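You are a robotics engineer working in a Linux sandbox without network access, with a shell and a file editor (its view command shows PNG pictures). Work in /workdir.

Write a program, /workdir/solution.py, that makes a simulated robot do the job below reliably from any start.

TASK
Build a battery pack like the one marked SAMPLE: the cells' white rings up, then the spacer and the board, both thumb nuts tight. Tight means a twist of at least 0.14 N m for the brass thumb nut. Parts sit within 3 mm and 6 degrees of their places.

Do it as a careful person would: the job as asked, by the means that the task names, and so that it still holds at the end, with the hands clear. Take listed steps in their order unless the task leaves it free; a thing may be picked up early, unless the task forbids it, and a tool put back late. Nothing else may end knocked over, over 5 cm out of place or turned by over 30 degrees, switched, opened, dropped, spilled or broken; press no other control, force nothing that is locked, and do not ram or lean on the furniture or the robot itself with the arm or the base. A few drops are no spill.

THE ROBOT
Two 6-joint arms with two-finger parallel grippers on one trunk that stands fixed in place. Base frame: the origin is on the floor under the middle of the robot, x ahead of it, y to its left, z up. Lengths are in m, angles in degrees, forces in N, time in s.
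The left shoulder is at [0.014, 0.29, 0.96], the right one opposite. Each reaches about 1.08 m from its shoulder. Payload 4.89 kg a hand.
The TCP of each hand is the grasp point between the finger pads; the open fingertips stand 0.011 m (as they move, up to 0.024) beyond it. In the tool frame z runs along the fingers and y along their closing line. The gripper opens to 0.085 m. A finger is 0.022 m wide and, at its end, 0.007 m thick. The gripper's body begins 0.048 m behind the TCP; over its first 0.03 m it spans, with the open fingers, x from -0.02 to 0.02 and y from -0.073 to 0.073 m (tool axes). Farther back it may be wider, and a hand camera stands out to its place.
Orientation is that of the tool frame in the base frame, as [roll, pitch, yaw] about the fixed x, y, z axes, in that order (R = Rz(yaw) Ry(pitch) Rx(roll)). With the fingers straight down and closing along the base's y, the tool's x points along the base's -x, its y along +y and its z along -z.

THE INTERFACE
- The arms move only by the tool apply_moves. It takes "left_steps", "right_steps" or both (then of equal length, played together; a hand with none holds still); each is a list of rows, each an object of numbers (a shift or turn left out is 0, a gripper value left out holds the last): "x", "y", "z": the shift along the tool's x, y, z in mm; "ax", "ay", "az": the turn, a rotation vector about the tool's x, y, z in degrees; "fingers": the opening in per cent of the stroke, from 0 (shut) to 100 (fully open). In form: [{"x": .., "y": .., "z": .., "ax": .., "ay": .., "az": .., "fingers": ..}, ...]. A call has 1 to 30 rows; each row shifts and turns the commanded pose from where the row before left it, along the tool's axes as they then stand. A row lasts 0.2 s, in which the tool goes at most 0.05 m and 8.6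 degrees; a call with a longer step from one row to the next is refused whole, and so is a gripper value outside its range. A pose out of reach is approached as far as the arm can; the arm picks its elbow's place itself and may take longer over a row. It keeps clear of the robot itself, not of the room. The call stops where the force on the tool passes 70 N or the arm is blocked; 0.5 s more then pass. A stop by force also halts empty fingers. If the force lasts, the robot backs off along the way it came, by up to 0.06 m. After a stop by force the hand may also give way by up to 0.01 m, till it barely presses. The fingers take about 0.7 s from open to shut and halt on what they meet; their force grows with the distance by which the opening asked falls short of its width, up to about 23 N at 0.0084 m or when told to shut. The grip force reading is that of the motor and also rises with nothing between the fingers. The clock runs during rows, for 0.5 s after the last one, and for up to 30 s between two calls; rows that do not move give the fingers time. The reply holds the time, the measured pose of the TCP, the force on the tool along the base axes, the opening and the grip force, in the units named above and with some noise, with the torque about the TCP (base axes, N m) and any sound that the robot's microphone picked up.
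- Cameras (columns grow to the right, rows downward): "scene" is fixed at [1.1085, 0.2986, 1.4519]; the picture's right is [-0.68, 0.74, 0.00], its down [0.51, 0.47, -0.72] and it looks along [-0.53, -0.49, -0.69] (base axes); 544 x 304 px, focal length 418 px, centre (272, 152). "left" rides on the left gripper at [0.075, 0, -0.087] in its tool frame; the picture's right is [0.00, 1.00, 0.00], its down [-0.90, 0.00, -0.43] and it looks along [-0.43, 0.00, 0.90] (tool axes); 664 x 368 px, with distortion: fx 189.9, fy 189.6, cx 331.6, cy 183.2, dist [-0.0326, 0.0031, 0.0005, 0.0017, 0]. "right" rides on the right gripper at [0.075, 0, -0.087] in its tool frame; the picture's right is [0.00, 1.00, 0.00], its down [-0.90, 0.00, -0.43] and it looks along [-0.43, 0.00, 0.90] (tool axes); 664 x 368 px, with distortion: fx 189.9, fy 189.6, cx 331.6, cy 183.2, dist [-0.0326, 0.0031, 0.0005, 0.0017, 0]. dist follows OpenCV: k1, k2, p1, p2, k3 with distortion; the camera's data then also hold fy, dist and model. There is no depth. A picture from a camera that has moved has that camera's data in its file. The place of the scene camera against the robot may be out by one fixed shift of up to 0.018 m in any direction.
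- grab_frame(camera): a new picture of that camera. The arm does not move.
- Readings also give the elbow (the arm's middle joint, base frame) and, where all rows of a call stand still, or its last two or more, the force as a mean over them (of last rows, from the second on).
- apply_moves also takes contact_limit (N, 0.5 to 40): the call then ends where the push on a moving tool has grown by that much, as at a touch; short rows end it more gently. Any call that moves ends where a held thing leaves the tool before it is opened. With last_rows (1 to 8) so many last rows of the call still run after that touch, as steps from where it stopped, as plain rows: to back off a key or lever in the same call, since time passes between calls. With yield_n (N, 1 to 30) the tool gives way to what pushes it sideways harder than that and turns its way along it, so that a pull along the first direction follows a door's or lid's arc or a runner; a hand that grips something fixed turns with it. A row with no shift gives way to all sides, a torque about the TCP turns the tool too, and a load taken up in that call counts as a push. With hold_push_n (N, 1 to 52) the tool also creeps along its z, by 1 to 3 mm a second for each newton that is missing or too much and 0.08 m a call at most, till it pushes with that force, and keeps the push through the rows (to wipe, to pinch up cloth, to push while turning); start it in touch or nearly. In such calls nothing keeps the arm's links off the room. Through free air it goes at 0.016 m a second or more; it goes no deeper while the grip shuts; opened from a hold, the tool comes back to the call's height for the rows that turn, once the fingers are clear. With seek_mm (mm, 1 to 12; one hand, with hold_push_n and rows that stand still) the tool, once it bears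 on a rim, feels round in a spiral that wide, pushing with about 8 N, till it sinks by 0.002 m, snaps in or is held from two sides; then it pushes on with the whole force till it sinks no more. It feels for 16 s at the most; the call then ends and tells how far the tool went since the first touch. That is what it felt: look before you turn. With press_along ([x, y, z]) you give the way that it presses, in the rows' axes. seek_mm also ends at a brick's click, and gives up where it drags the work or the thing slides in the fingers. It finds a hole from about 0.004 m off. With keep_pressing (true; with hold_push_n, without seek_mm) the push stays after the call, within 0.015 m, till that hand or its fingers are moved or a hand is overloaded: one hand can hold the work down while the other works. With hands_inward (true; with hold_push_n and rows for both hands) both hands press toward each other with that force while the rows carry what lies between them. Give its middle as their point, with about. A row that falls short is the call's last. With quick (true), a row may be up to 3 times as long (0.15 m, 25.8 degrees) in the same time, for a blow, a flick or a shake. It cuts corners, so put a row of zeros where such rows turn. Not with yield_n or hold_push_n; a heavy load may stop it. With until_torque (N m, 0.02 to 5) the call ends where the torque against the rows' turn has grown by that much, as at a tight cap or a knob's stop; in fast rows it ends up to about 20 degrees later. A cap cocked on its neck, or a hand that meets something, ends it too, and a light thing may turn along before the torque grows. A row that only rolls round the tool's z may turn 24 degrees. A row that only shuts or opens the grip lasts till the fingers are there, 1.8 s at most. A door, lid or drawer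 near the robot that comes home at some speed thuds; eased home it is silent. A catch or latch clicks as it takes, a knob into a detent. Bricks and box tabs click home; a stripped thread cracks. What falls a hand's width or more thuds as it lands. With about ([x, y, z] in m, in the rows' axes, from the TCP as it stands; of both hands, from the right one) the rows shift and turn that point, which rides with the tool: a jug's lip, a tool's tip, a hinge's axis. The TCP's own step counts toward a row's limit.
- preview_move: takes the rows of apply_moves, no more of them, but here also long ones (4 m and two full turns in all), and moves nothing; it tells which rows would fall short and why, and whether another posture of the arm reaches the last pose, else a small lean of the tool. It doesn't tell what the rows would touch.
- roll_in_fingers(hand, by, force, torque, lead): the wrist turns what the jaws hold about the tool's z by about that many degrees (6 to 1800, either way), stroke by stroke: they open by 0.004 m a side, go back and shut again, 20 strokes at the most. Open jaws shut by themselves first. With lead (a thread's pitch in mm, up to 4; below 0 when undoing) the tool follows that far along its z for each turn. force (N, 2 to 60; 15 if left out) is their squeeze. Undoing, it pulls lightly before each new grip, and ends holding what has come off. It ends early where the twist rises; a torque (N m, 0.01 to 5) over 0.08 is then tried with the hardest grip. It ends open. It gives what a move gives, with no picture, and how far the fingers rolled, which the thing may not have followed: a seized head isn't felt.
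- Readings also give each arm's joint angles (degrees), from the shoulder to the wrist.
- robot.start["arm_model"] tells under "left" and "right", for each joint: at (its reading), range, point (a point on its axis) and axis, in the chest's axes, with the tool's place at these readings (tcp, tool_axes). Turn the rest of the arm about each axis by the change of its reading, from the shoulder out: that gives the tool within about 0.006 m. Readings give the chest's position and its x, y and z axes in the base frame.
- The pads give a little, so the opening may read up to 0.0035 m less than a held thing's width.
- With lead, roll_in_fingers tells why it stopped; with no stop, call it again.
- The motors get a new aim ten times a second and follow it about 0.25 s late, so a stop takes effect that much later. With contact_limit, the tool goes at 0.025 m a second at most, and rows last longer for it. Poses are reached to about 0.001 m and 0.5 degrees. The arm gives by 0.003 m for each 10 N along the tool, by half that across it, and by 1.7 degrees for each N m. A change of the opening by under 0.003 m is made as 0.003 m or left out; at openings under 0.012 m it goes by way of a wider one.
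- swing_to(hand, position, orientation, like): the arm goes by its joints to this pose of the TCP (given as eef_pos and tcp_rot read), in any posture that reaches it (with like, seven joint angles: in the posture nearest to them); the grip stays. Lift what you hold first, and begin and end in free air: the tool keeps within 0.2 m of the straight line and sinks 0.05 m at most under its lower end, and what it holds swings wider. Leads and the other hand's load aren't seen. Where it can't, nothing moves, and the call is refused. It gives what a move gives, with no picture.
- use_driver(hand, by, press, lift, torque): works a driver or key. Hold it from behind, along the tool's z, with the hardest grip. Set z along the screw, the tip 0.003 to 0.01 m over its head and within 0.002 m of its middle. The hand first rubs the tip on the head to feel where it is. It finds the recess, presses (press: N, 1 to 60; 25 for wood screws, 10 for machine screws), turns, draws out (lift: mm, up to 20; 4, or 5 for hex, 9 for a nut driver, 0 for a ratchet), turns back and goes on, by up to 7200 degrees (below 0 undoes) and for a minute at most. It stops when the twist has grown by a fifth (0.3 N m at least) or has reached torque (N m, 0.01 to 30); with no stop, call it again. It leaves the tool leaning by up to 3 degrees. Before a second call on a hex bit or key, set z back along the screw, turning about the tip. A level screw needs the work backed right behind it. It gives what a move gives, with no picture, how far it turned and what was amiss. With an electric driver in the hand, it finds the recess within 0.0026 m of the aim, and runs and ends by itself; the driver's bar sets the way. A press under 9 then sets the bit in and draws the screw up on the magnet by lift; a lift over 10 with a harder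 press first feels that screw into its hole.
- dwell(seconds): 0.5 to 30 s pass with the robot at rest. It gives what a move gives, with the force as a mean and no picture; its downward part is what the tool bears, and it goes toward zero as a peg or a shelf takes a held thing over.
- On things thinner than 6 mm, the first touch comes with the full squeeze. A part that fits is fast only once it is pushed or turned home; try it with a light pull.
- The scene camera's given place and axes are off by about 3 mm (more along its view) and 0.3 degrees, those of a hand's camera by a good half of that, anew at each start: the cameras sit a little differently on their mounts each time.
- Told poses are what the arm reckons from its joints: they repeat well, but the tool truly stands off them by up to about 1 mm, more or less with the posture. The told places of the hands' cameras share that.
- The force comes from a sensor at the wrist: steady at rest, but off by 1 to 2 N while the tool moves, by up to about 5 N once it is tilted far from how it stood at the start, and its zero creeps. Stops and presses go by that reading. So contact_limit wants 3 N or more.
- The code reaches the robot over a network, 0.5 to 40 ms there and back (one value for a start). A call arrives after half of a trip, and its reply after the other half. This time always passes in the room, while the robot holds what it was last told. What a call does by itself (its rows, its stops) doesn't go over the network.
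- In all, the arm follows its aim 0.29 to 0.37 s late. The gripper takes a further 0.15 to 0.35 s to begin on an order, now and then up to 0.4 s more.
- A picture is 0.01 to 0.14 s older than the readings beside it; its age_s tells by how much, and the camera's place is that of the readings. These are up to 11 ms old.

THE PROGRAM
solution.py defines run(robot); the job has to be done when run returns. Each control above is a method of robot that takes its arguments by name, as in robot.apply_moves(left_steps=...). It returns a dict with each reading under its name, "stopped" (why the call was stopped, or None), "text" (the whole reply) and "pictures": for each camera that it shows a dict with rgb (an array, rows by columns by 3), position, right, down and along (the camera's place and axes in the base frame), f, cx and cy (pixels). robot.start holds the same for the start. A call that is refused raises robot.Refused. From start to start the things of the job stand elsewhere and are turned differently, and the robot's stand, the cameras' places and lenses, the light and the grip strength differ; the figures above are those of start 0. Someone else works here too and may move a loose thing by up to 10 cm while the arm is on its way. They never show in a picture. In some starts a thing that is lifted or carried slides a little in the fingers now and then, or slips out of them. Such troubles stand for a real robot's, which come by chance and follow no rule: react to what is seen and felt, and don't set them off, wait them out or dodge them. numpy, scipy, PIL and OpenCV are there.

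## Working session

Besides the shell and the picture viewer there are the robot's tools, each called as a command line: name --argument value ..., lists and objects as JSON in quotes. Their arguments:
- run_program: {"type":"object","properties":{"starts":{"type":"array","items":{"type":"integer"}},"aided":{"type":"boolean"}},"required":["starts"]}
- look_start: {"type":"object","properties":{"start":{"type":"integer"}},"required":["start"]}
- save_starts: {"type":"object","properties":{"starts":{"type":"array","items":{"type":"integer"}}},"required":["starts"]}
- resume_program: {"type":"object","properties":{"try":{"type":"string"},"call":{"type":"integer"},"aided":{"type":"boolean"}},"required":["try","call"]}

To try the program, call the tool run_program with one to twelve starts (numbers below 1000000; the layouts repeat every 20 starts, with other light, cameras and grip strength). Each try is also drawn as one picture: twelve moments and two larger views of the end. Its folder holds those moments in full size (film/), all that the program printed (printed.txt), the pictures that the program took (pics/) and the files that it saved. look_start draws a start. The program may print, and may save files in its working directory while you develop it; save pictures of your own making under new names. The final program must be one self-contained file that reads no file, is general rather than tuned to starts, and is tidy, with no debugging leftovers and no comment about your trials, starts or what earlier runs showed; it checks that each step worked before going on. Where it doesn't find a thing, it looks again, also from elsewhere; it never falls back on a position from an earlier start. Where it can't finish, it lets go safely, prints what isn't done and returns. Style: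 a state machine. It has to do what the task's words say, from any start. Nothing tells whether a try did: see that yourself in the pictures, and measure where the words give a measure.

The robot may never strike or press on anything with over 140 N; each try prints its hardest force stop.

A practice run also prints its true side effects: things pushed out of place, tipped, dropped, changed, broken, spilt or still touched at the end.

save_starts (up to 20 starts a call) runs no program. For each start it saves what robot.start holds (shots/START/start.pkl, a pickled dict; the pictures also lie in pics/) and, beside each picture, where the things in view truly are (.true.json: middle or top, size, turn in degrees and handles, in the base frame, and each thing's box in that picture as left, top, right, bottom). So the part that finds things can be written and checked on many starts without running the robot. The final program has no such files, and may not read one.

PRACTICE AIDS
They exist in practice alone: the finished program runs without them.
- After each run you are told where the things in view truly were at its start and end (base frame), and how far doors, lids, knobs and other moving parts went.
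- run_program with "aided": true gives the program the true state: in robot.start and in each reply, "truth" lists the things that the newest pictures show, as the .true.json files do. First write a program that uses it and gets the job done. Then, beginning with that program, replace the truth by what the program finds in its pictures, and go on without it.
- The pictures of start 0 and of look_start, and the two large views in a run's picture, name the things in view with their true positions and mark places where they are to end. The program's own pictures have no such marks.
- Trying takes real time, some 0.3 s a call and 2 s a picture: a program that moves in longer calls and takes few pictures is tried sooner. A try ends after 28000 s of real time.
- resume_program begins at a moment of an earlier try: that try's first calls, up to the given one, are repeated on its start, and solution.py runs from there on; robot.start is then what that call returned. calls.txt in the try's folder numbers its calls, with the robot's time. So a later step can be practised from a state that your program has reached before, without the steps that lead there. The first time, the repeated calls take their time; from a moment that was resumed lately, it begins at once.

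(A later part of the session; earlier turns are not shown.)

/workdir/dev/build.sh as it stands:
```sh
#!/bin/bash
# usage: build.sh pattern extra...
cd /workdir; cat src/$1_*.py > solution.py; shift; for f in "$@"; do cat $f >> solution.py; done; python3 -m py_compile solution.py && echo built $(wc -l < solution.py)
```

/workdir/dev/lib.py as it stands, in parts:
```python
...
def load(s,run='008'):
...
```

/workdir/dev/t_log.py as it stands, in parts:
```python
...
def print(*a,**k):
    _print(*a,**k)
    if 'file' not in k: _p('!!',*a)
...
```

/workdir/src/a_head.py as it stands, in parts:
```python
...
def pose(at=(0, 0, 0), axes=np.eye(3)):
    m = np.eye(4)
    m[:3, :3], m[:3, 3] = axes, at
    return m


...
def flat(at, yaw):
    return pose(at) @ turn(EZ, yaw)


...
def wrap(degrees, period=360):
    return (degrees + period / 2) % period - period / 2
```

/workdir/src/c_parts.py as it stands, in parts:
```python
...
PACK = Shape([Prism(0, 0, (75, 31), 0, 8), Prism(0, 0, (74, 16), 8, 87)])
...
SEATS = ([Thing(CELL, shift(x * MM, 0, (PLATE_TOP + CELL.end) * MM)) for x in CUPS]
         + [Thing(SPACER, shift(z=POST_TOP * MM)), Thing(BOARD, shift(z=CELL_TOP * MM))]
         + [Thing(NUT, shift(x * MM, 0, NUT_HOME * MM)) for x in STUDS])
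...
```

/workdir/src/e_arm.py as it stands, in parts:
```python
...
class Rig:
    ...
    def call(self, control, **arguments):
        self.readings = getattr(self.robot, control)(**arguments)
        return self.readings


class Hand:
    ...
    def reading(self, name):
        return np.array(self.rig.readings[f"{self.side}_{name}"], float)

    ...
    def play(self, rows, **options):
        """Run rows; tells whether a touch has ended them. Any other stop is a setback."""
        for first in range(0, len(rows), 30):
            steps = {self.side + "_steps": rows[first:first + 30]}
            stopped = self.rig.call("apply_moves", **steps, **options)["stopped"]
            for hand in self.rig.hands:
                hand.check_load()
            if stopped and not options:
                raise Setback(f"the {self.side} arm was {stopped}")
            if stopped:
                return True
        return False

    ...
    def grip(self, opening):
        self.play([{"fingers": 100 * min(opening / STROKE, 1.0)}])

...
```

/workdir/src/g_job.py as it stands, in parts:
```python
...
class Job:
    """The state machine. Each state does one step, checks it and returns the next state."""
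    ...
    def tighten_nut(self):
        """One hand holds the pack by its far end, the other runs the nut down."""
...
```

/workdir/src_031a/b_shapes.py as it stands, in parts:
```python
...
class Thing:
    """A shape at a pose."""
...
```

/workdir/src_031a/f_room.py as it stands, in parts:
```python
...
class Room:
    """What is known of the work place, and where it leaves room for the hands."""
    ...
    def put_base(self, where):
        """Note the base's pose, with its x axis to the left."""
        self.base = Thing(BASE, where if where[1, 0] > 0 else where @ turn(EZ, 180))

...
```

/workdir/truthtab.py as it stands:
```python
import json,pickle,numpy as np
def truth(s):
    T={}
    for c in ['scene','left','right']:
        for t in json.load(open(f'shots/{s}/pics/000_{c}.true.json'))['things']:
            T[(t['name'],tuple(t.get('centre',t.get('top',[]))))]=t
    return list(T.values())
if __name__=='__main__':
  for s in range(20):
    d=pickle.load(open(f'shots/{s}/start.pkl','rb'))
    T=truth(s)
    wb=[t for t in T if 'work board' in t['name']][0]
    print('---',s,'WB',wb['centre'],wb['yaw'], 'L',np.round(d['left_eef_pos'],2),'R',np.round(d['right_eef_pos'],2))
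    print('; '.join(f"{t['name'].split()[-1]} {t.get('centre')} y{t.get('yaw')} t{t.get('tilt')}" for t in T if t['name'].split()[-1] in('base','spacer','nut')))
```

View /workdir/v/ring.png

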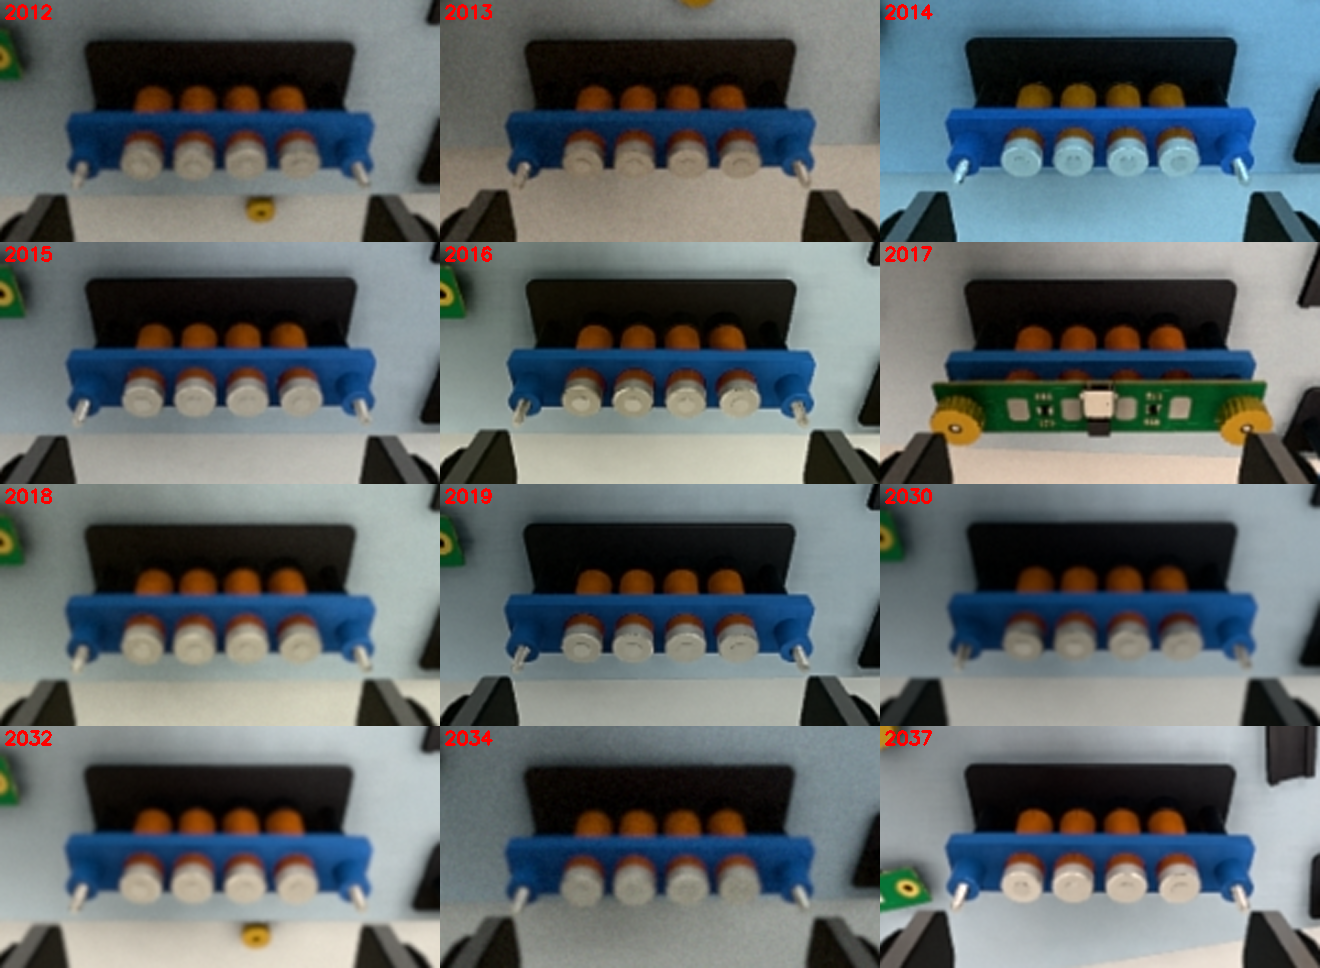

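View /workdir/v/end.png

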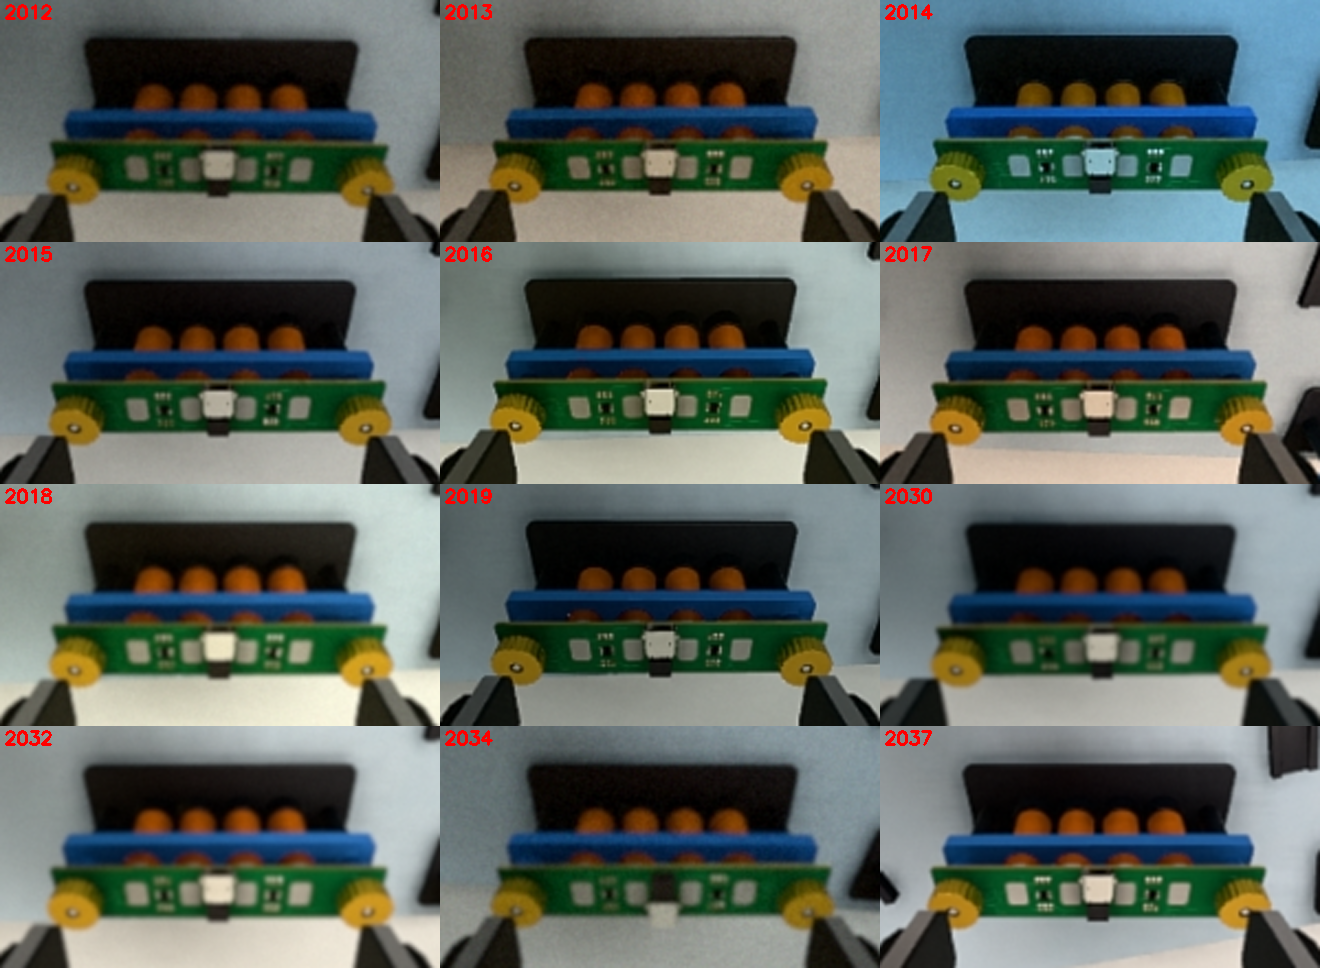

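```bash
cd /workdir && cat > dev/pm.py <<'E'
import sys,glob,cv2,numpy as np
run,cols,out=sys.argv[1],int(sys.argv[2]),sys.argv[3]; ims=[]
for n in sys.argv[4:]:
    f=glob.glob(f'/workdir/runs/{run}/pics/{n}_*.png')[0]
    im=cv2.resize(cv2.imread(f)[20:330,132:532],None,fx=1.1,fy=1.1,interpolation=cv2.INTER_CUBIC)
    cv2.putText(im,f.split('/')[-1],(4,18),0,.6,(0,0,255),2); ims.append(im)
while len(ims)%cols: ims.append(ims[0]*0)
cv2.imwrite('/workdir/v/'+out,np.vstack([np.hstack(ims[i:i+cols]) for i in range(0,len(ims),cols)]))
E
python3 dev/pm.py 032_start2034 3 p1.png 341 353 356 359 384 387 391 399 402; sed -n 325,385p runs/032_start2034/calls.txt | tr '\n' ';' | sed 's/apply_moves/m/g'; echo; for s in 2017 2032; do ls runs/032_start$s/pics/*.png | xargs -n1 basename | sed 's/.png//;s/_right/r/;s/_left/l/' | tr '\n' ' '; echo; done
```

```text
325 515.7 s m;326 517.7 s m;327 521.3 s m;328 525.0 s m;329 541.8 s m;330 545.4 s m;331 562.3 s m;332 563.9 s m;333 564.8 s m;334 565.6 s m;335 569.3 s m;336 571.6 s m;337 572.7 s m;338 572.7 s grab_frame;339 575.0 s m;340 577.7 s m;341 578.7 s m;342 578.7 s grab_frame;343 588.9 s m;344 589.9 s m;345 589.9 s grab_frame;346 591.9 s m;347 592.9 s m;348 592.9 s grab_frame;349 594.3 s m;350 596.5 s m;351 600.1 s m;352 601.8 s m;353 602.9 s m;354 606.5 s m;355 607.6 s m;356 607.6 s grab_frame;357 610.0 s m;358 611.0 s m;359 611.0 s grab_frame;360 613.1 s m;361 614.2 s m;362 614.2 s grab_frame;363 615.6 s m;364 616.7 s m;365 616.7 s grab_frame;366 622.0 s m;367 626.1 s m;368 626.9 s m;369 627.8 s m;370 628.6 s m;371 629.5 s m;372 630.4 s m;373 631.2 s m;374 634.5 s m;375 635.7 s m;376 637.2 s m;377 638.2 s m;378 638.2 s grab_frame;379 640.5 s m;380 641.6 s m;381 641.6 s grab_frame;382 643.4 s m;383 644.4 s m;384 644.4 s grab_frame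;385 646.8 s m;
000l 000r 000_scene 001_scene 002l 003r 008l 013r 018l 022l 026l 030l 035r 038r 042r 046r 051l 056r 060r 063r 067r 070r 086r 090r 097r 100r 105l 108l 118l 121l 125r 135r 140r 150r 154l 158l 172l 176l 179r 189r 193r 202r 206l 210l 224l 227l 230r 240r 245r 259r 263l 266l 280l 283l 286r 296r 300r 311r 314r 317r 326r 329r 332r 344r 347r 350r 364r 367r 370r 384r 387r 390r 393r 407r 410r 413r 425r 429l 433l 436l 449l 452l 459l 462l 465l 476l 479l 482l 494l 500l 504r 507r 511l 518r 559l 563r 569l 625r 629l 635r 662l 666r 673l 691r 694r 
000l 000r 000_scene 001_scene 002l 003r 008l 013r 018l 022l 026l 030l 035r 038r 042r 046r 051l 056r 060r 063r 067r 070r 080r 084r 091r 094r 099l 102l 116l 120l 123r 134r 138r 153r 158l 161l 175l 179l 182r 192r 197r 212r 216l 220l 234l 237l 240r 250r 254r 265r 270l 273l 281l 285l 288r 298r 302r 317r 320r 323r 334r 342l 346r 350r 353r 363l 368r 371r 374r 388r 391r 394r 408r 411r 414r 427r 431r 434r 446r 449r 452r 455r 464r 467r 470r 485r 489l 492l 495l 503l 507l 513l 516l 519l 532l 536l 539l 549l 552l 558r 596l 600r 607l 651r 655l 662r 687l 691r 697l 715r 718r 
```

View /workdir/v/p1.png

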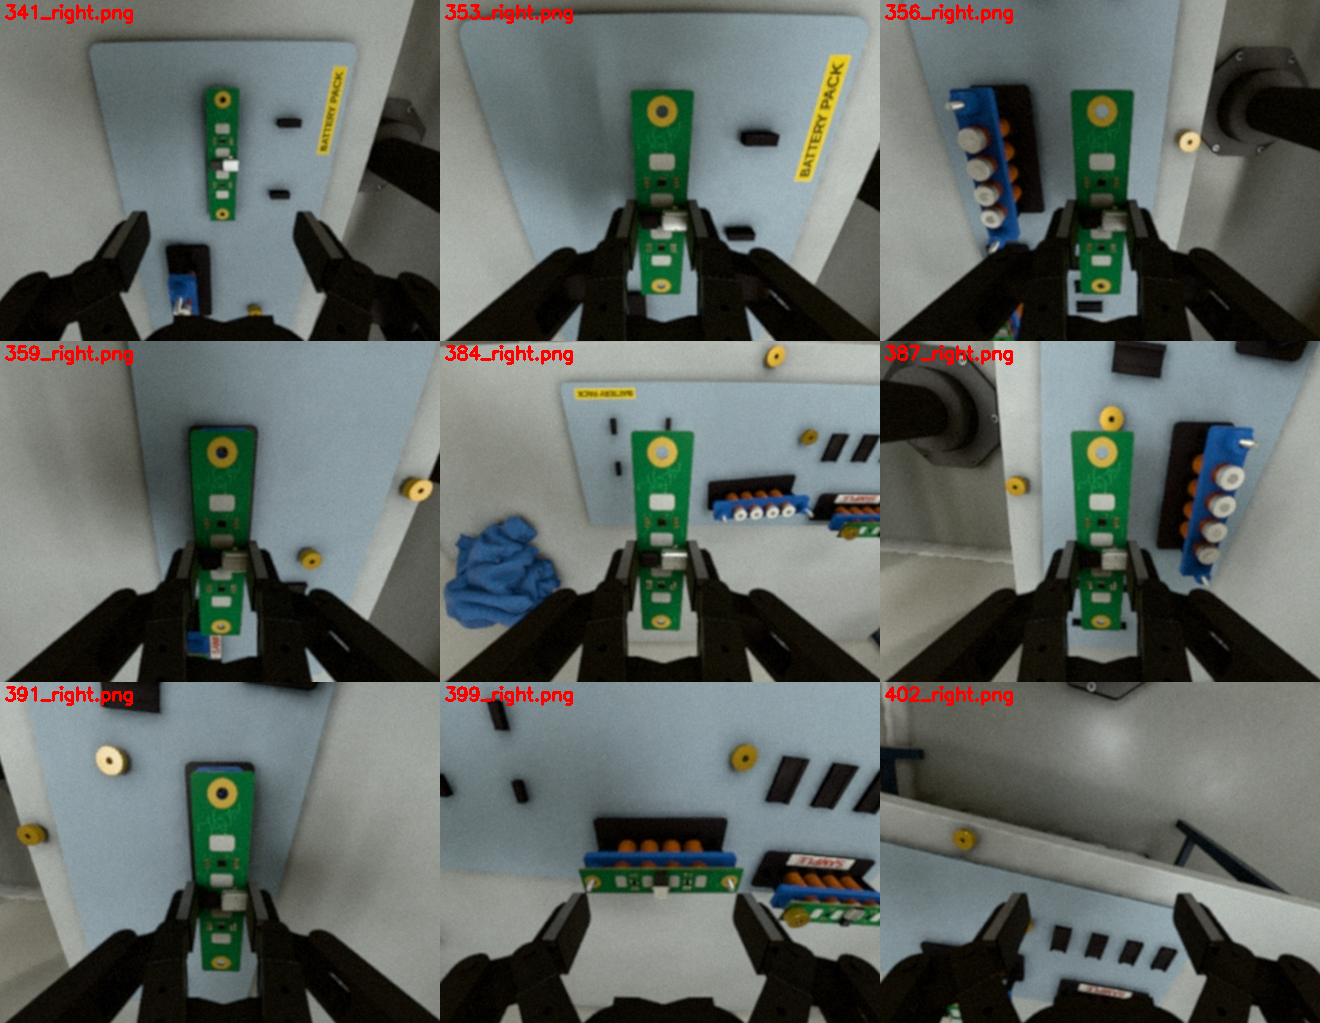

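```bash
cd /workdir && python3 - <<'E'
import cv2,numpy as np,glob
ims=[]
for run,n in (('031_start2011','060'),('031_start2011','063'),('032_start2015','060'),('032_start2015','063'),('031_start2009','060'),('031_start2009','063'),('031_start2003','026'),('031_start2003','030'),('031_start2003','022')):
    fs=sorted(glob.glob(f'runs/{run}/pics/*t.png')); f=min(fs,key=lambda f:abs(int(f.split('/')[-1][:3])-int(n)))
    im=cv2.imread(f)[70:250,212:452]; im=(255*(im/255.)**0.5).astype(np.uint8)
    im=cv2.resize(im,None,fx=1.85,fy=1.85,interpolation=cv2.INTER_CUBIC); cv2.putText(im,run[-4:]+' '+f.split('/')[-1],(4,18),0,.6,(0,0,255),2); ims.append(im)
cv2.imwrite('v/p2.png',np.vstack([np.hstack(ims[i:i+3]) for i in (0,3,6)]))
E
python3 dev/pm.py 032_start2017 3 p3.png 311 344 364 370 384 425 449 452 465 >/dev/null; python3 dev/pm.py 032_start2032 3 p4.png 323 334 346 350 353 368 374 388 394
```

```text
(no output)
```

View /workdir/v/p2.png

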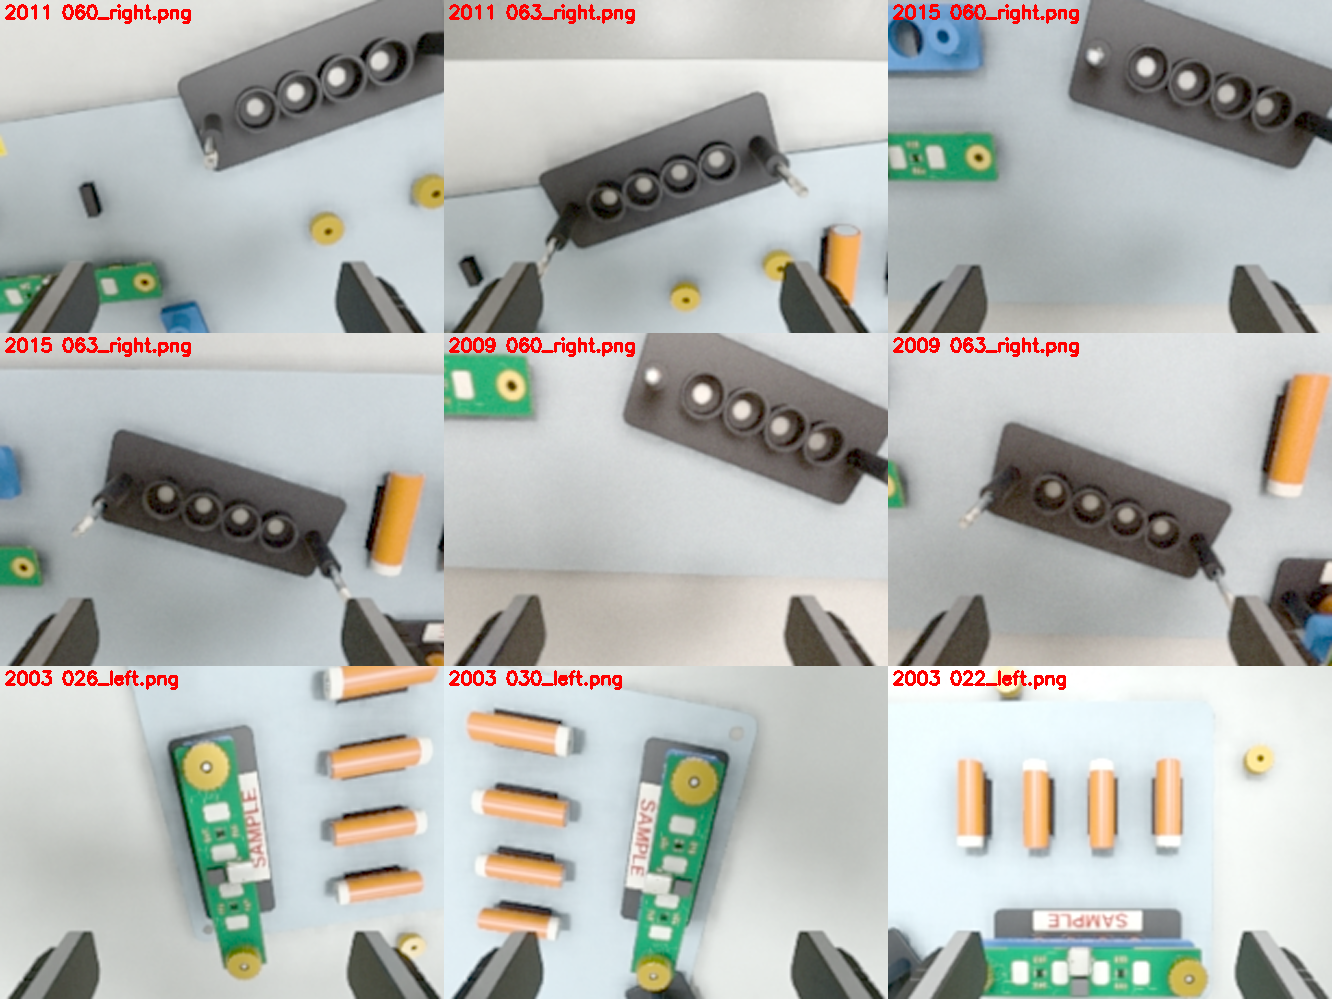

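View /workdir/v/p3.png

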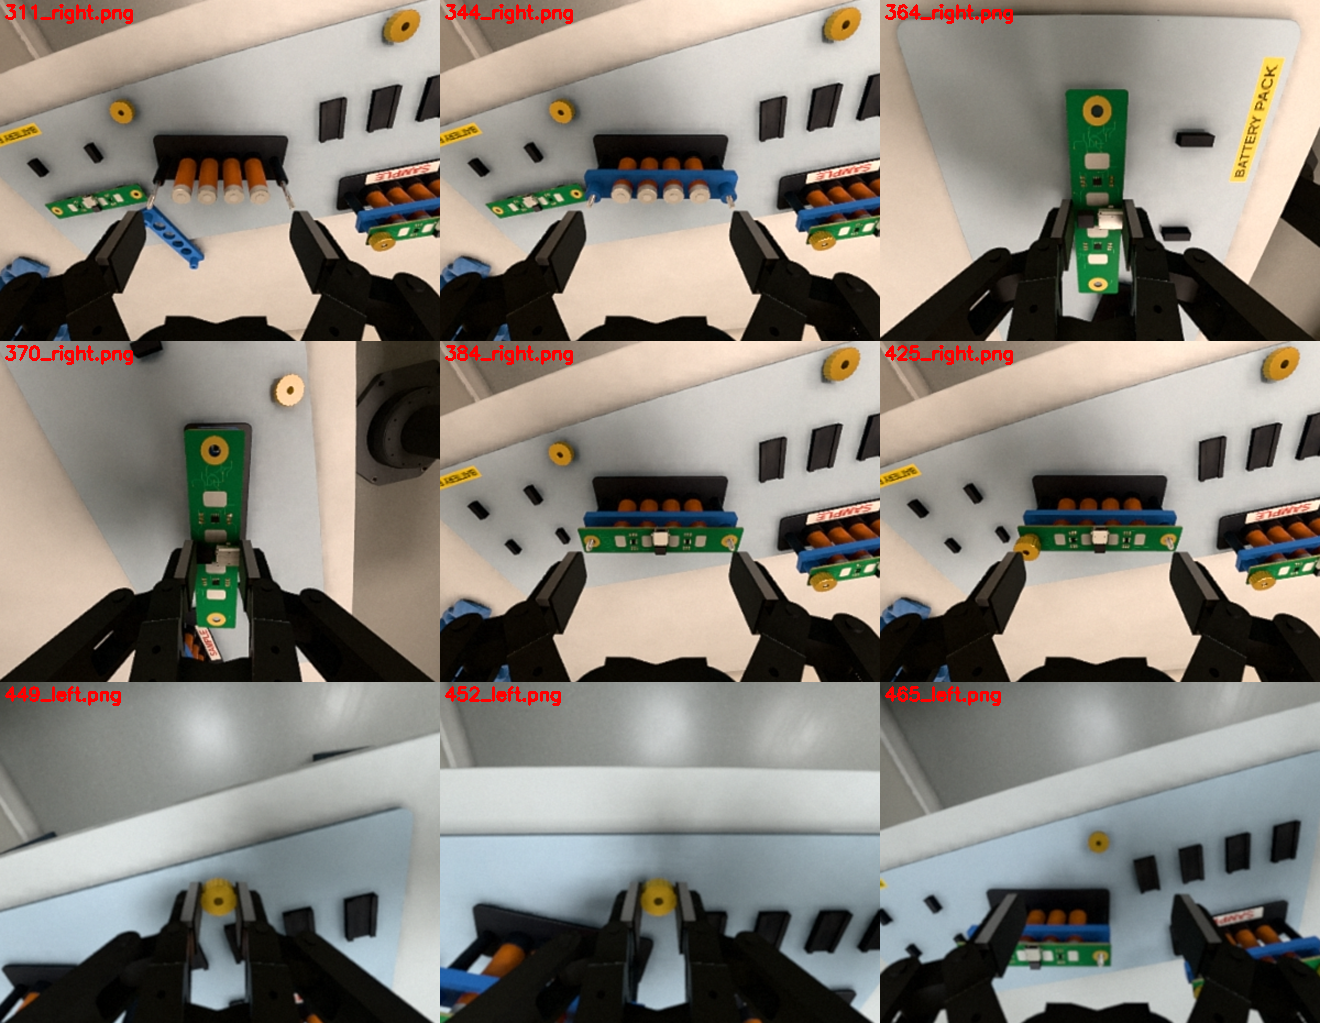

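View /workdir/v/p4.png

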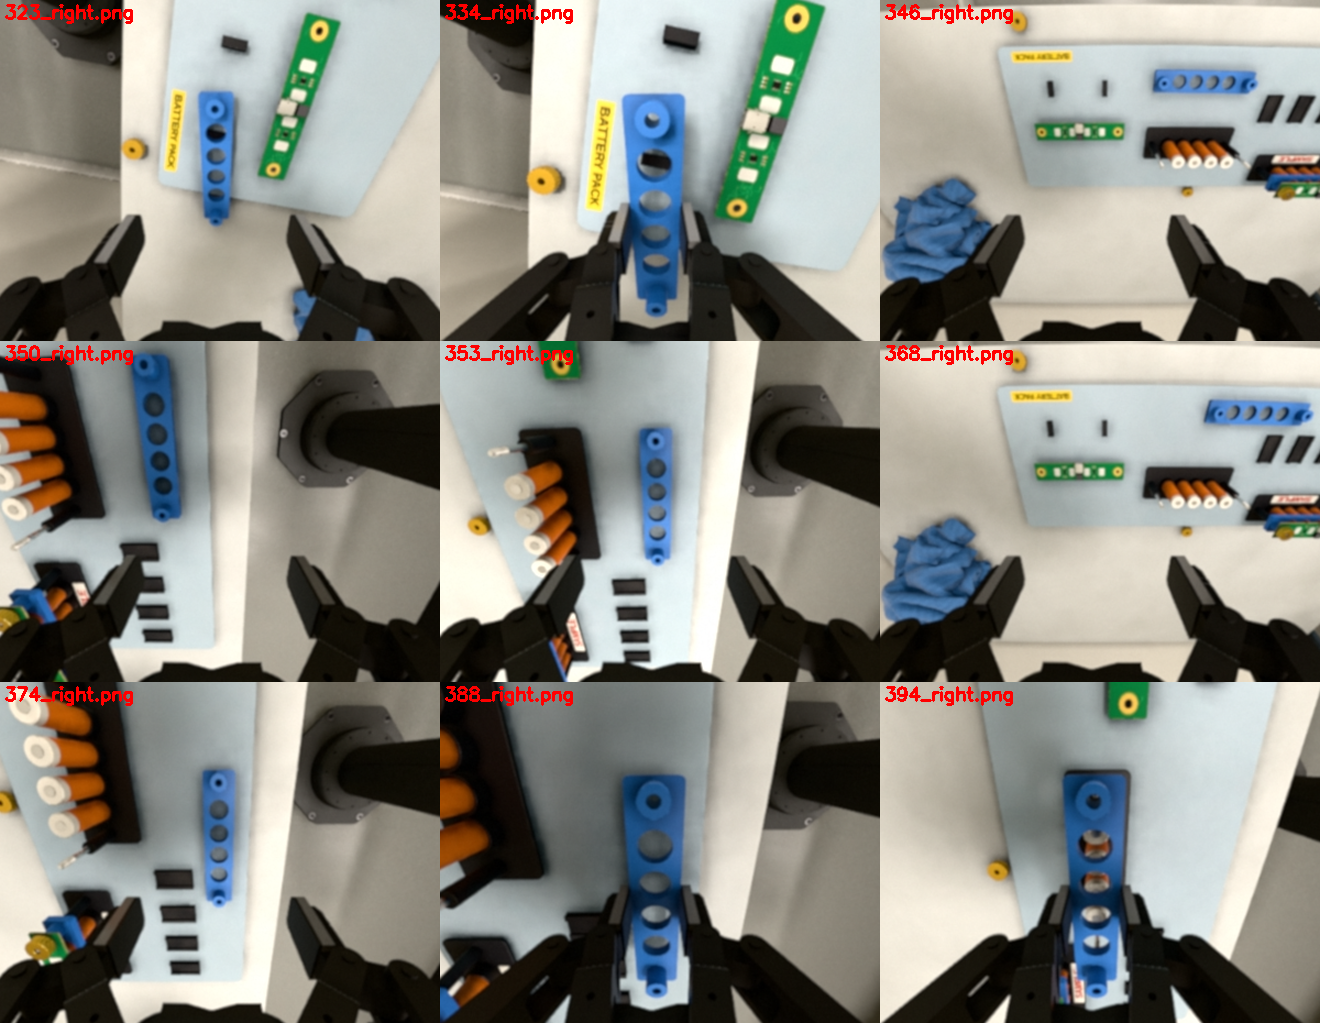

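```bash
cd /workdir && python3 dev/pm.py 032_start2017 3 p3.png 465 479 482 494 500 504 507 511 518; python3 - <<'E'
import json,numpy as np,glob
for n in (425,479,482,494,507,511,694):
    j=json.load(open(glob.glob(f'/workdir/runs/032_start2017/pics/{n}_*.json')[0])); print(n,np.round(j['position'],3),np.round(j['right'],2),round(np.degrees(np.arctan2(j['right'][1],j['right'][0])),1))
E
awk '$1>=425 && $1<=470' runs/032_start2017/calls.txt | tr '\n' ';' | sed 's/apply_moves/m/g'
```

```text
425 [ 0.607 -0.11   0.959] [0.25 0.97 0.  ] 75.5
479 [ 0.614 -0.045  0.982] [0.25 0.97 0.  ] 75.4
482 [ 0.672 -0.061  0.952] [ 0.25  0.97 -0.  ] 75.3
494 [ 0.605 -0.11   0.958] [0.25 0.97 0.  ] 75.6
507 [ 0.626 -0.153  0.96 ] [-0.09  1.    0.  ] 95.3
511 [ 0.624 -0.151  0.96 ] [-0.09  1.    0.  ] 95.3
694 [ 0.629 -0.147  0.957] [-0.06  1.   -0.  ] 93.3
425 683.6 s m;426 684.5 s m;427 687.8 s m;428 689.1 s m;429 690.6 s m;430 691.7 s m;431 691.7 s grab_frame;432 693.5 s m;433 694.6 s m;434 694.6 s grab_frame;435 696.4 s m;436 697.5 s m;437 697.5 s grab_frame;438 698.9 s m;439 699.7 s m;440 701.4 s m;441 705.1 s m;442 721.9 s m;443 725.6 s m;444 727.3 s m;445 728.4 s m;446 730.6 s m;447 731.7 s m;448 731.7 s grab_frame;449 732.8 s m;450 733.7 s m;451 735.8 s m;452 736.9 s m;453 736.9 s grab_frame;454 739.4 s m;455 741.7 s m;456 742.8 s m;457 742.8 s grab_frame;458 751.6 s m;459 752.7 s m;460 752.7 s grab_frame;461 757.1 s m;462 760.2 s m;463 761.3 s m;464 761.3 s grab_frame;465 765.8 s m;466 769.5 s m;467 771.6 s m;468 774.4 s m;469 775.4 s m;470 775.5 s grab_frame;
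```

View /workdir/v/p3.png

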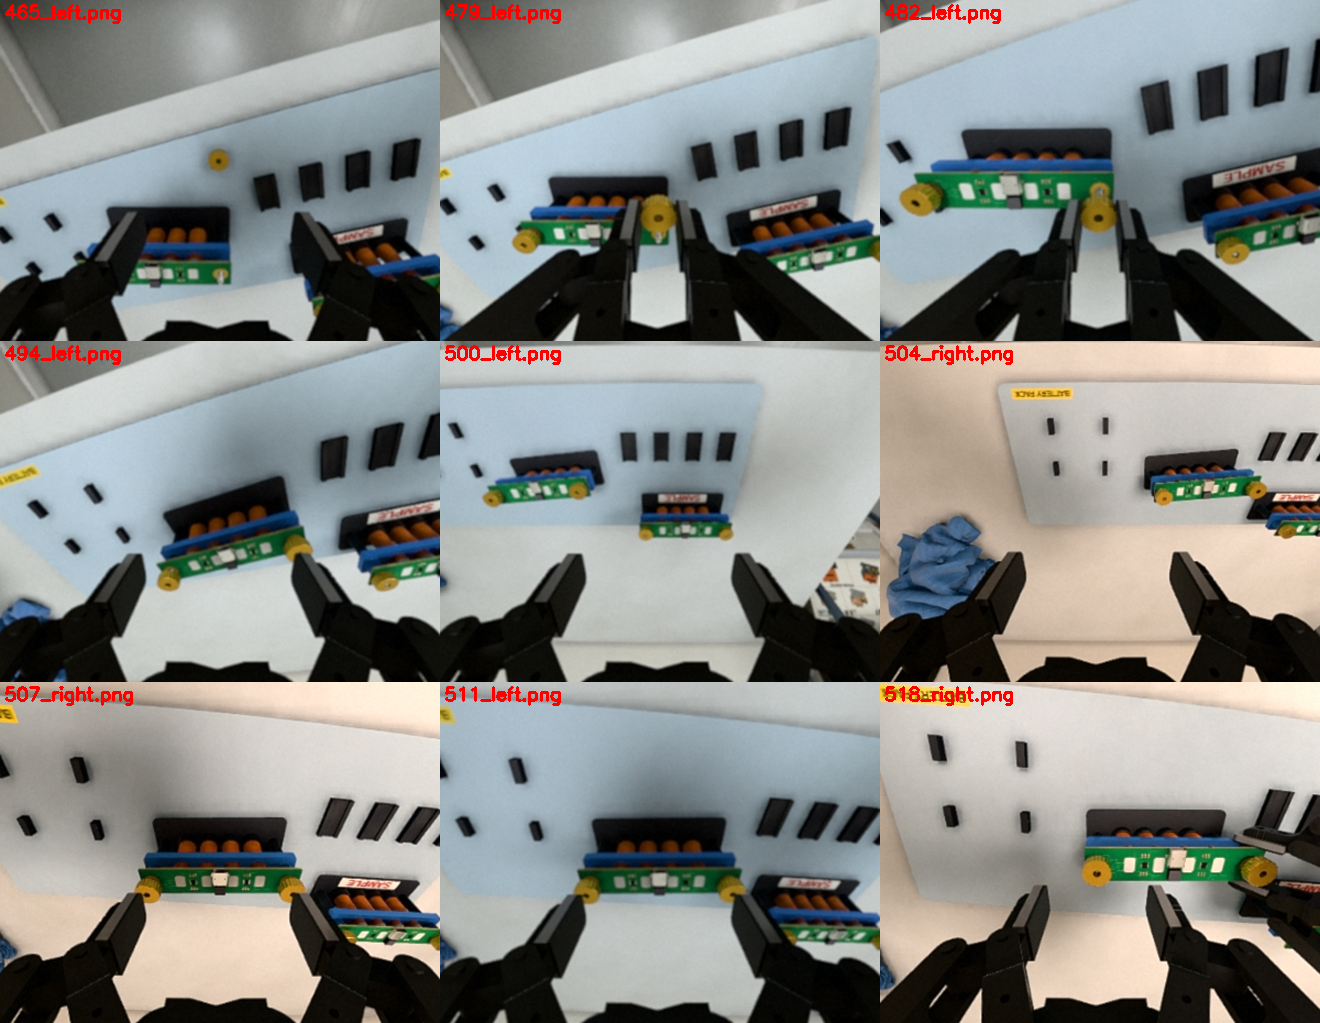

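```bash
cd /workdir && python3 - <<'E'
import glob
for d in sorted(glob.glob('runs/03[12]_start*')):
    C=[l.split() for l in open(d+'/calls.txt') if l[0].isdigit()]
    t=[float(c[1]) for c in C]; out=[]
    for i in range(1,len(C)-1):
        if C[i][3]=='apply_moves' and C[i-1][3]=='apply_moves' and C[i+1][3]=='apply_moves' and 3.5<=t[i-1]-t[i-2]<=3.8 and t[i]-t[i-1]>4.2 and C[i-2][3]=='apply_moves' and C[i-3][3]=='apply_moves' and t[i]<1100 and 3.5<=t[i+1]-t[i]<=3.8:
            out.append((int(C[i][0]),round(t[i]-t[i-1],1)))
    print(d[-4:],out)
E
```

```text
2000 []
2001 []
2002 []
2003 []
2004 []
2005 []
2006 []
2007 []
2008 []
2009 []
2010 []
2011 []
2012 []
2013 []
2014 []
2015 []
2016 []
2017 [(442, 16.8)]
2018 []
2019 []
2030 []
2032 []
2034 [(329, 16.8)]
2037 []
```

```bash
cd /workdir && cat dev/t_probe.py; echo -----; cat dev/tq.sh; echo -----; cat dev/lib2.py; tail -2 runs/032_start2018/calls.txt runs/032_start2017/calls.txt runs/031_start2010/calls.txt; head -3 runs/032_start2018/calls.txt; dev/tq.sh 030 2>/dev/null | tail -24 | cut -c1-220
```

```text
# ======== dev: true turning of the nuts, and a last probe of each
_i0=Job.inspect
def _ny(h):
    r=h.rig.robot.grab_frame(camera=h.side)
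    n=[t for t in r.get('truth',[]) if 'nut' in t['name']]
    return int(min(n,key=lambda t:np.linalg.norm(np.array(t['centre'])[:2]-h.pose[:2,3]))['yaw']) if n else 0
_Y={}
def _dy(h):
    y=_ny(h); d=wrap(_Y.get(h.side,y)-y); _Y[h.side]=y; return int(d)
_wrap(Hand,'roll',after=lambda r,b,h,*a,**k:r and _p(f"TQ {h.side[0]} roll {'T' if 'rose to the t' in r else r[-16:]} {h.rig.readings['fingers rolled']:.0f}/{_dy(h)}"))
_wrap(Hand,'meets_twist',before=lambda h,t:(h.pose,_Y.setdefault(h.side,_ny(h))),after=lambda r,b,h,t:_p(f"TQ {h.side[0]} proof {t:.2f} {'Y' if r else 'N'} {apart(b[0],h.pose)[1]:.0f}/{_dy(h)}"))
def _probe(j,h,tool):
    z=h.reading('wrist_torque')[2]; h.grip(0); out=[]
    for i in range(8):
        h.play([{'az':3.0}]); out.append(round(float(h.reading('wrist_torque')[2]-z),2))
    h.grip(.0332); d=_dy(h); h.settle(tool)
    r=h.rig.call('roll_in_fingers',hand=h.side,by=170,torque=1.5,lead=.8)
    _p('CHECK',h.side[0],out,'turned',d,'| to slip',_dy(h),(r['stopped'] or '')[-16:])
    return True
def _i1(j):
    if not hasattr(j,'checked'):
        j.checked=1; Job.draw_tight=_probe; j.tight.clear(); return j.decide
    return _i0(j)
_i1.__name__='inspect'; Job.inspect=_i1
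-----
#!/bin/bash
for d in /workdir/runs/$1_start*; do echo "-- $(basename $d)"; grep '^TQ' $d/log.txt | cut -c4- | sed 's/ proof / p/; s/ roll / R/' | tr '\n' ';'; echo; grep -E '^CHECK|heard: [^t]' $d/log.txt; done
-----
import glob,pickle,sys,os,re,time
exec(''.join(open(f).read() for f in sorted(glob.glob('/workdir/src/[a-g]_*.py'))))
exec(open('/workdir/dev/lib.py').read().split('\n',2)[2]); os.chdir('/workdir')
from truthtab import truth
class Fake:
    Refused=KeyError
    def __init__(s,n): s.start=pickle.load(open(f'/workdir/shots/{n}/start.pkl','rb'))
def setup(s):
    job=Job(Fake(s)); g=lambda n:[t for t in truth(s) if t['name']==n][0]
    t=g('pack work board'); job.room=room=Room(flat([*t['centre'][:2],.748],t['yaw']+90))
    t=g('sample battery pack'); room.sample=Thing(PACK,flat([*t['centre'][:2],.748],t['yaw']))
    return job,room
def P(xyz,rpy): return pose(np.array(xyz)*MM,Rotation.from_euler('xyz',rpy,degrees=True).as_matrix())
1 0.1 s grab_frame
2 0.2 s grab_frame
3 0.2 s grab_frame
-- 030_start246
r p0.23 N 33/33;r RT 346/-41;r p0.23 Y 21/1;l p0.23 N 33/33;l RT 1051/-17;l p0.23 Y 16/0;r p0.23 N 33/33;r RT 530/135;r p0.23 Y 10/1;l p0.23 N 33/18;l RT 346/92;l p0.22 Y 20/1;r p0.22 Y 9/1;
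CHECK r [0.0, 0.11, 0.18, 0.25, 0.28, 0.25, 0.26, 0.27] turned 12 | to slip 7 
CHECK l [0.12, 0.08, 0.05, 0.02, 0.01, 0.11, 0.19, 0.25] turned 1 | to slip 2 
-- 030_start247
r p0.23 N 33/32;r RT 126/-21;r p0.23 Y 0/0;l p0.23 N 33/33;l RT 182/154;l p0.23 Y 7/0;r p0.23 N 33/34;r RT 112/139;r p0.23 Y 1/0;l p0.23 Y 6/0;
CHECK r [0.27, 0.23, 0.21, 0.16, 0.11, 0.07, -0.03, 0.12] turned 1 | to slip 34 
CHECK l [0.04, 0.16, 0.28, 0.43, 0.37, 0.41, 0.4, 0.42] turned 12 | to slip 16 
-- 030_start248
r p0.23 N 33/32;r RT 57/-48;r p0.23 Y 23/0;l p0.23 N 33/33;l RT 1050/0;l p0.23 N 33/9;l RT 401/38;l p0.23 Y 0/0;r p0.23 N 33/33;r RT 603/104;r p0.22 Y 16/0;l p0.22 Y 1/1;
CHECK r [0.07, 0.04, -0.01, 0.09, 0.21, 0.3, 0.24, 0.23] turned 3 | to slip 7 
CHECK l [0.2, 0.25, 0.2, 0.22, 0.25, 0.27, 0.27, 0.24] turned 23 | to slip 23 
-- 030_start249
r p0.23 N 33/32;r RT 407/-41;r p0.23 Y 1/1;l p0.23 N 33/32;l Rt about 0.26 N m 109/50;l p0.23 Y 14/0;r p0.23 Y 9/6;
CHECK r [0.24, 0.34, 0.28, 0.25, 0.23, 0.2, 0.18, 0.15] turned 0 | to slip 0 
CHECK l [0.1, 0.06, 0.01, 0.07, 0.16, 0.18, 0.18, 0.22] turned 8 | to slip 45 
-- 030_start250
r p0.23 N 33/33;r RT 150/-50;r p0.23 Y 30/0;l p0.23 N 33/34;l Rt about 0.26 N m 598/26;l p0.23 N 33/2;l Rt about 0.25 N m 209/2;l p0.23 Y 16/1;r p0.23 N 33/33;r RT 162/84;r p0.22 Y 3/1;l p0.22 N 33/16;l Rt about 0.23 N m
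CHECK r [0.18, 0.21, 0.19, 0.18, 0.16, 0.14, 0.12, 0.09] turned 2 | to slip 1 
CHECK l [0.08, 0.07, 0.04, 0.02, 0.13, 0.21, 0.2, 0.2] turned 1 | to slip 1 
-- 030_start251
r p0.23 N 33/33;r Rt about 0.26 N m 460/-46;r p0.23 Y 28/1;l p0.23 N 33/33;l RT 490/-18;l p0.23 Y 28/0;r p0.23 N 33/32;r RT 181/86;r p0.23 Y 3/1;l p0.23 N 33/33;l RT 347/57;l p0.22 Y 12/1;r p0.22 Y 3/0;
CHECK r [0.21, 0.23, 0.21, 0.18, 0.16, 0.16, 0.13, 0.1] turned 1 | to slip 1 t about 0.28 N m
CHECK l [-0.02, 0.03, 0.14, 0.21, 0.21, 0.19, 0.16, 0.15] turned 0 | to slip 2 tail: option used in invalid context -- 2
```

save_starts --starts '[2018,2010]'

```text
shots/2018: start.pkl, pics/000_scene.true.json, pics/000_right.true.json, pics/000_left.true.json
shots/2010: start.pkl, pics/000_scene.true.json, pics/000_right.true.json, pics/000_left.true.json
```

```bash
cd /workdir && for r in 032_start2018 031_start2010; do tail -n1 runs/$r/calls.txt; done; cat > dev/t_end.py <<'E'

# ======== dev: twist the nuts of a finished try (resumed, aided)
import pickle as _pk, glob as _gl
_run0=run
def run(robot):
    if robot.start['time_s']<100: return _run0(robot)
    T=[]
    for c in ('scene','right','left'): T+=robot.grab_frame(camera=c)['truth']
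    g=lambda n:[t for t in T if t['name']==n][0]
    s=g('sample battery pack'); n=2018 if s['centre'][0]<.68 else 2010
    class Fake: Refused=robot.Refused; start=_pk.load(open(f'/workdir/shots/{n}/start.pkl','rb'))
    j=Job(Fake); j.rig.robot=robot; j.rig.call('dwell',seconds=.5)
    import json
    t=[t for f in _gl.glob(f'/workdir/shots/{n}/pics/*.true.json') for t in (lambda d:d if isinstance(d,list) else d.get('things',[]))(json.load(open(f))) if t['name']=='pack work board'][0]
    j.room=room=Room(flat([*t['centre'][:2],.748],t['yaw']+90)); room.sample=Thing(PACK,flat([*s['centre'][:2],.748],s['yaw']))
    b=g('pack base'); room.put_base(flat([*b['centre'][:2],.748],b['yaw'])); room.filled=list(SEATS); j.site=room.base.pose
    j.gauge=lambda h,*s:[0.0]*len(s); j.confirm_base=lambda *a,**k:None
    def ny(h):
        r=robot.grab_frame(camera=h.side)['truth']; m=[t for t in r if 'nut' in t['name']]
        p=[t for t in r if t['name']=='protection board']
        return min(m,key=lambda t:np.linalg.norm(np.array(t['centre'])[:2]-h.pose[:2,3]))['yaw']-(p[0]['yaw'] if p else 0)
    def probe(h,tool):
        z=h.reading('wrist_torque')[2]; y=ny(h); h.grip(0); out=[]
        for i in range(12):
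            h.play([{'az':2.5}]); out.append((round(float(h.reading('wrist_torque')[2]-z),2),int(wrap(y-ny(h)))))
        h.grip(.0332); print(h.side,'(N m, nut turned deg):',out); return True
    j.draw_tight=probe
    j.tighten_nut(); j.tighten_nut()
E
dev/build.sh '[a-g]' dev/t_end.py; python3 -c "
import json;d=json.load(open('/workdir/shots/2018/pics/000_scene.true.json'));print(type(d), list(d)[:3] if isinstance(d,dict) else d[0])"
```

```text
726 1825.1 s apply_moves
644 1612.2 s apply_moves
built 1855
<class 'dict'> ['time_s', 'things']
```

resume_program --try "032_start2018" --call 726 --aided true

```text
start 2018: the program ran to its end; ended at 1915 s after 95 calls; force stops 0; side effects: none; picture: runs/034_start2018/film.png
truly, at the start (base frame, m): pack base middle [0.426, -0.033, 0.787], turned -94.0 degrees; pack cell middle [0.518, 0.243, 0.761], turned 90.0 degrees; pack cell middle [0.518, 0.193, 0.761], turned 90.0 degrees; pack cell middle [0.518, 0.143, 0.761], turned 90.0 degrees; pack cell middle [0.518, 0.093, 0.761], turned 90.0 degrees; cell spacer middle [0.488, -0.208, 0.769], turned -90.0 degrees; protection board middle [0.553, -0.208, 0.762], turned -90.0 degrees; brass thumb nut middle [0.435, 0.161, 0.754], turned -89.0 degrees; brass thumb nut middle [0.417, -0.211, 0.746], turned 6.0 degrees; sample battery pack middle [0.628, 0.182, 0.79], turned -90.0 degrees; blue work t-shirt middle [0.801, -0.527, 0.784], its own corners (two of the hem, then the upper outer ends) [[0.792, -0.433, 0.743], [0.82, -0.538, 0.742], [0.671, -0.446, 0.752], [0.86, -0.458, 0.741]], the middle of its top edge [0.768, -0.637, 0.745], 12% lying open; pack work board middle [0.553, -0.018, 0.749], turned -90.0 degrees
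truly, at the end (base frame, m): pack base middle [0.58, -0.029, 0.79], turned -93.0 degrees; pack cell middle [0.578, -0.065, 0.786], turned -83.0 degrees; pack cell middle [0.58, -0.041, 0.786], turned -102.0 degrees; pack cell middle [0.581, -0.017, 0.786], turned -101.0 degrees; pack cell middle [0.582, 0.007, 0.786], turned -84.0 degrees; cell spacer middle [0.58, -0.029, 0.807], turned -93.0 degrees; protection board middle [0.58, -0.029, 0.823], turned -93.0 degrees; brass thumb nut middle [0.584, 0.033, 0.826], turned 119.0 degrees; brass thumb nut middle [0.576, -0.091, 0.826], turned -100.0 degrees; pack work board middle [0.553, -0.018, 0.749], turned -90.0 degrees; sample battery pack middle [0.628, 0.182, 0.79], turned -90.0 degrees
right (N m, nut turned deg): [(0.12, 2), (0.14, 5), (0.16, 7), (0.14, 10), (0.14, 12), (0.16, 15), (0.17, 17), (0.16, 20), (0.17, 22), (0.17, 25), (0.14, 27), (0.14, 30)]
left (N m, nut turned deg): [(0.12, 3), (0.11, 5), (0.13, 8), (0.1, 10), (0.11, 12), (0.13, 15), (0.12, 18), (0.1, 20), (0.12, 22), (0.15, 25), (0.11, 27), (0.16, 29)]
```

```bash
cd /workdir && cp final_031.py solution.py && cmp solution.py runs/032_start2018/solution.py && echo "final restored"
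```

```text
final restored
```

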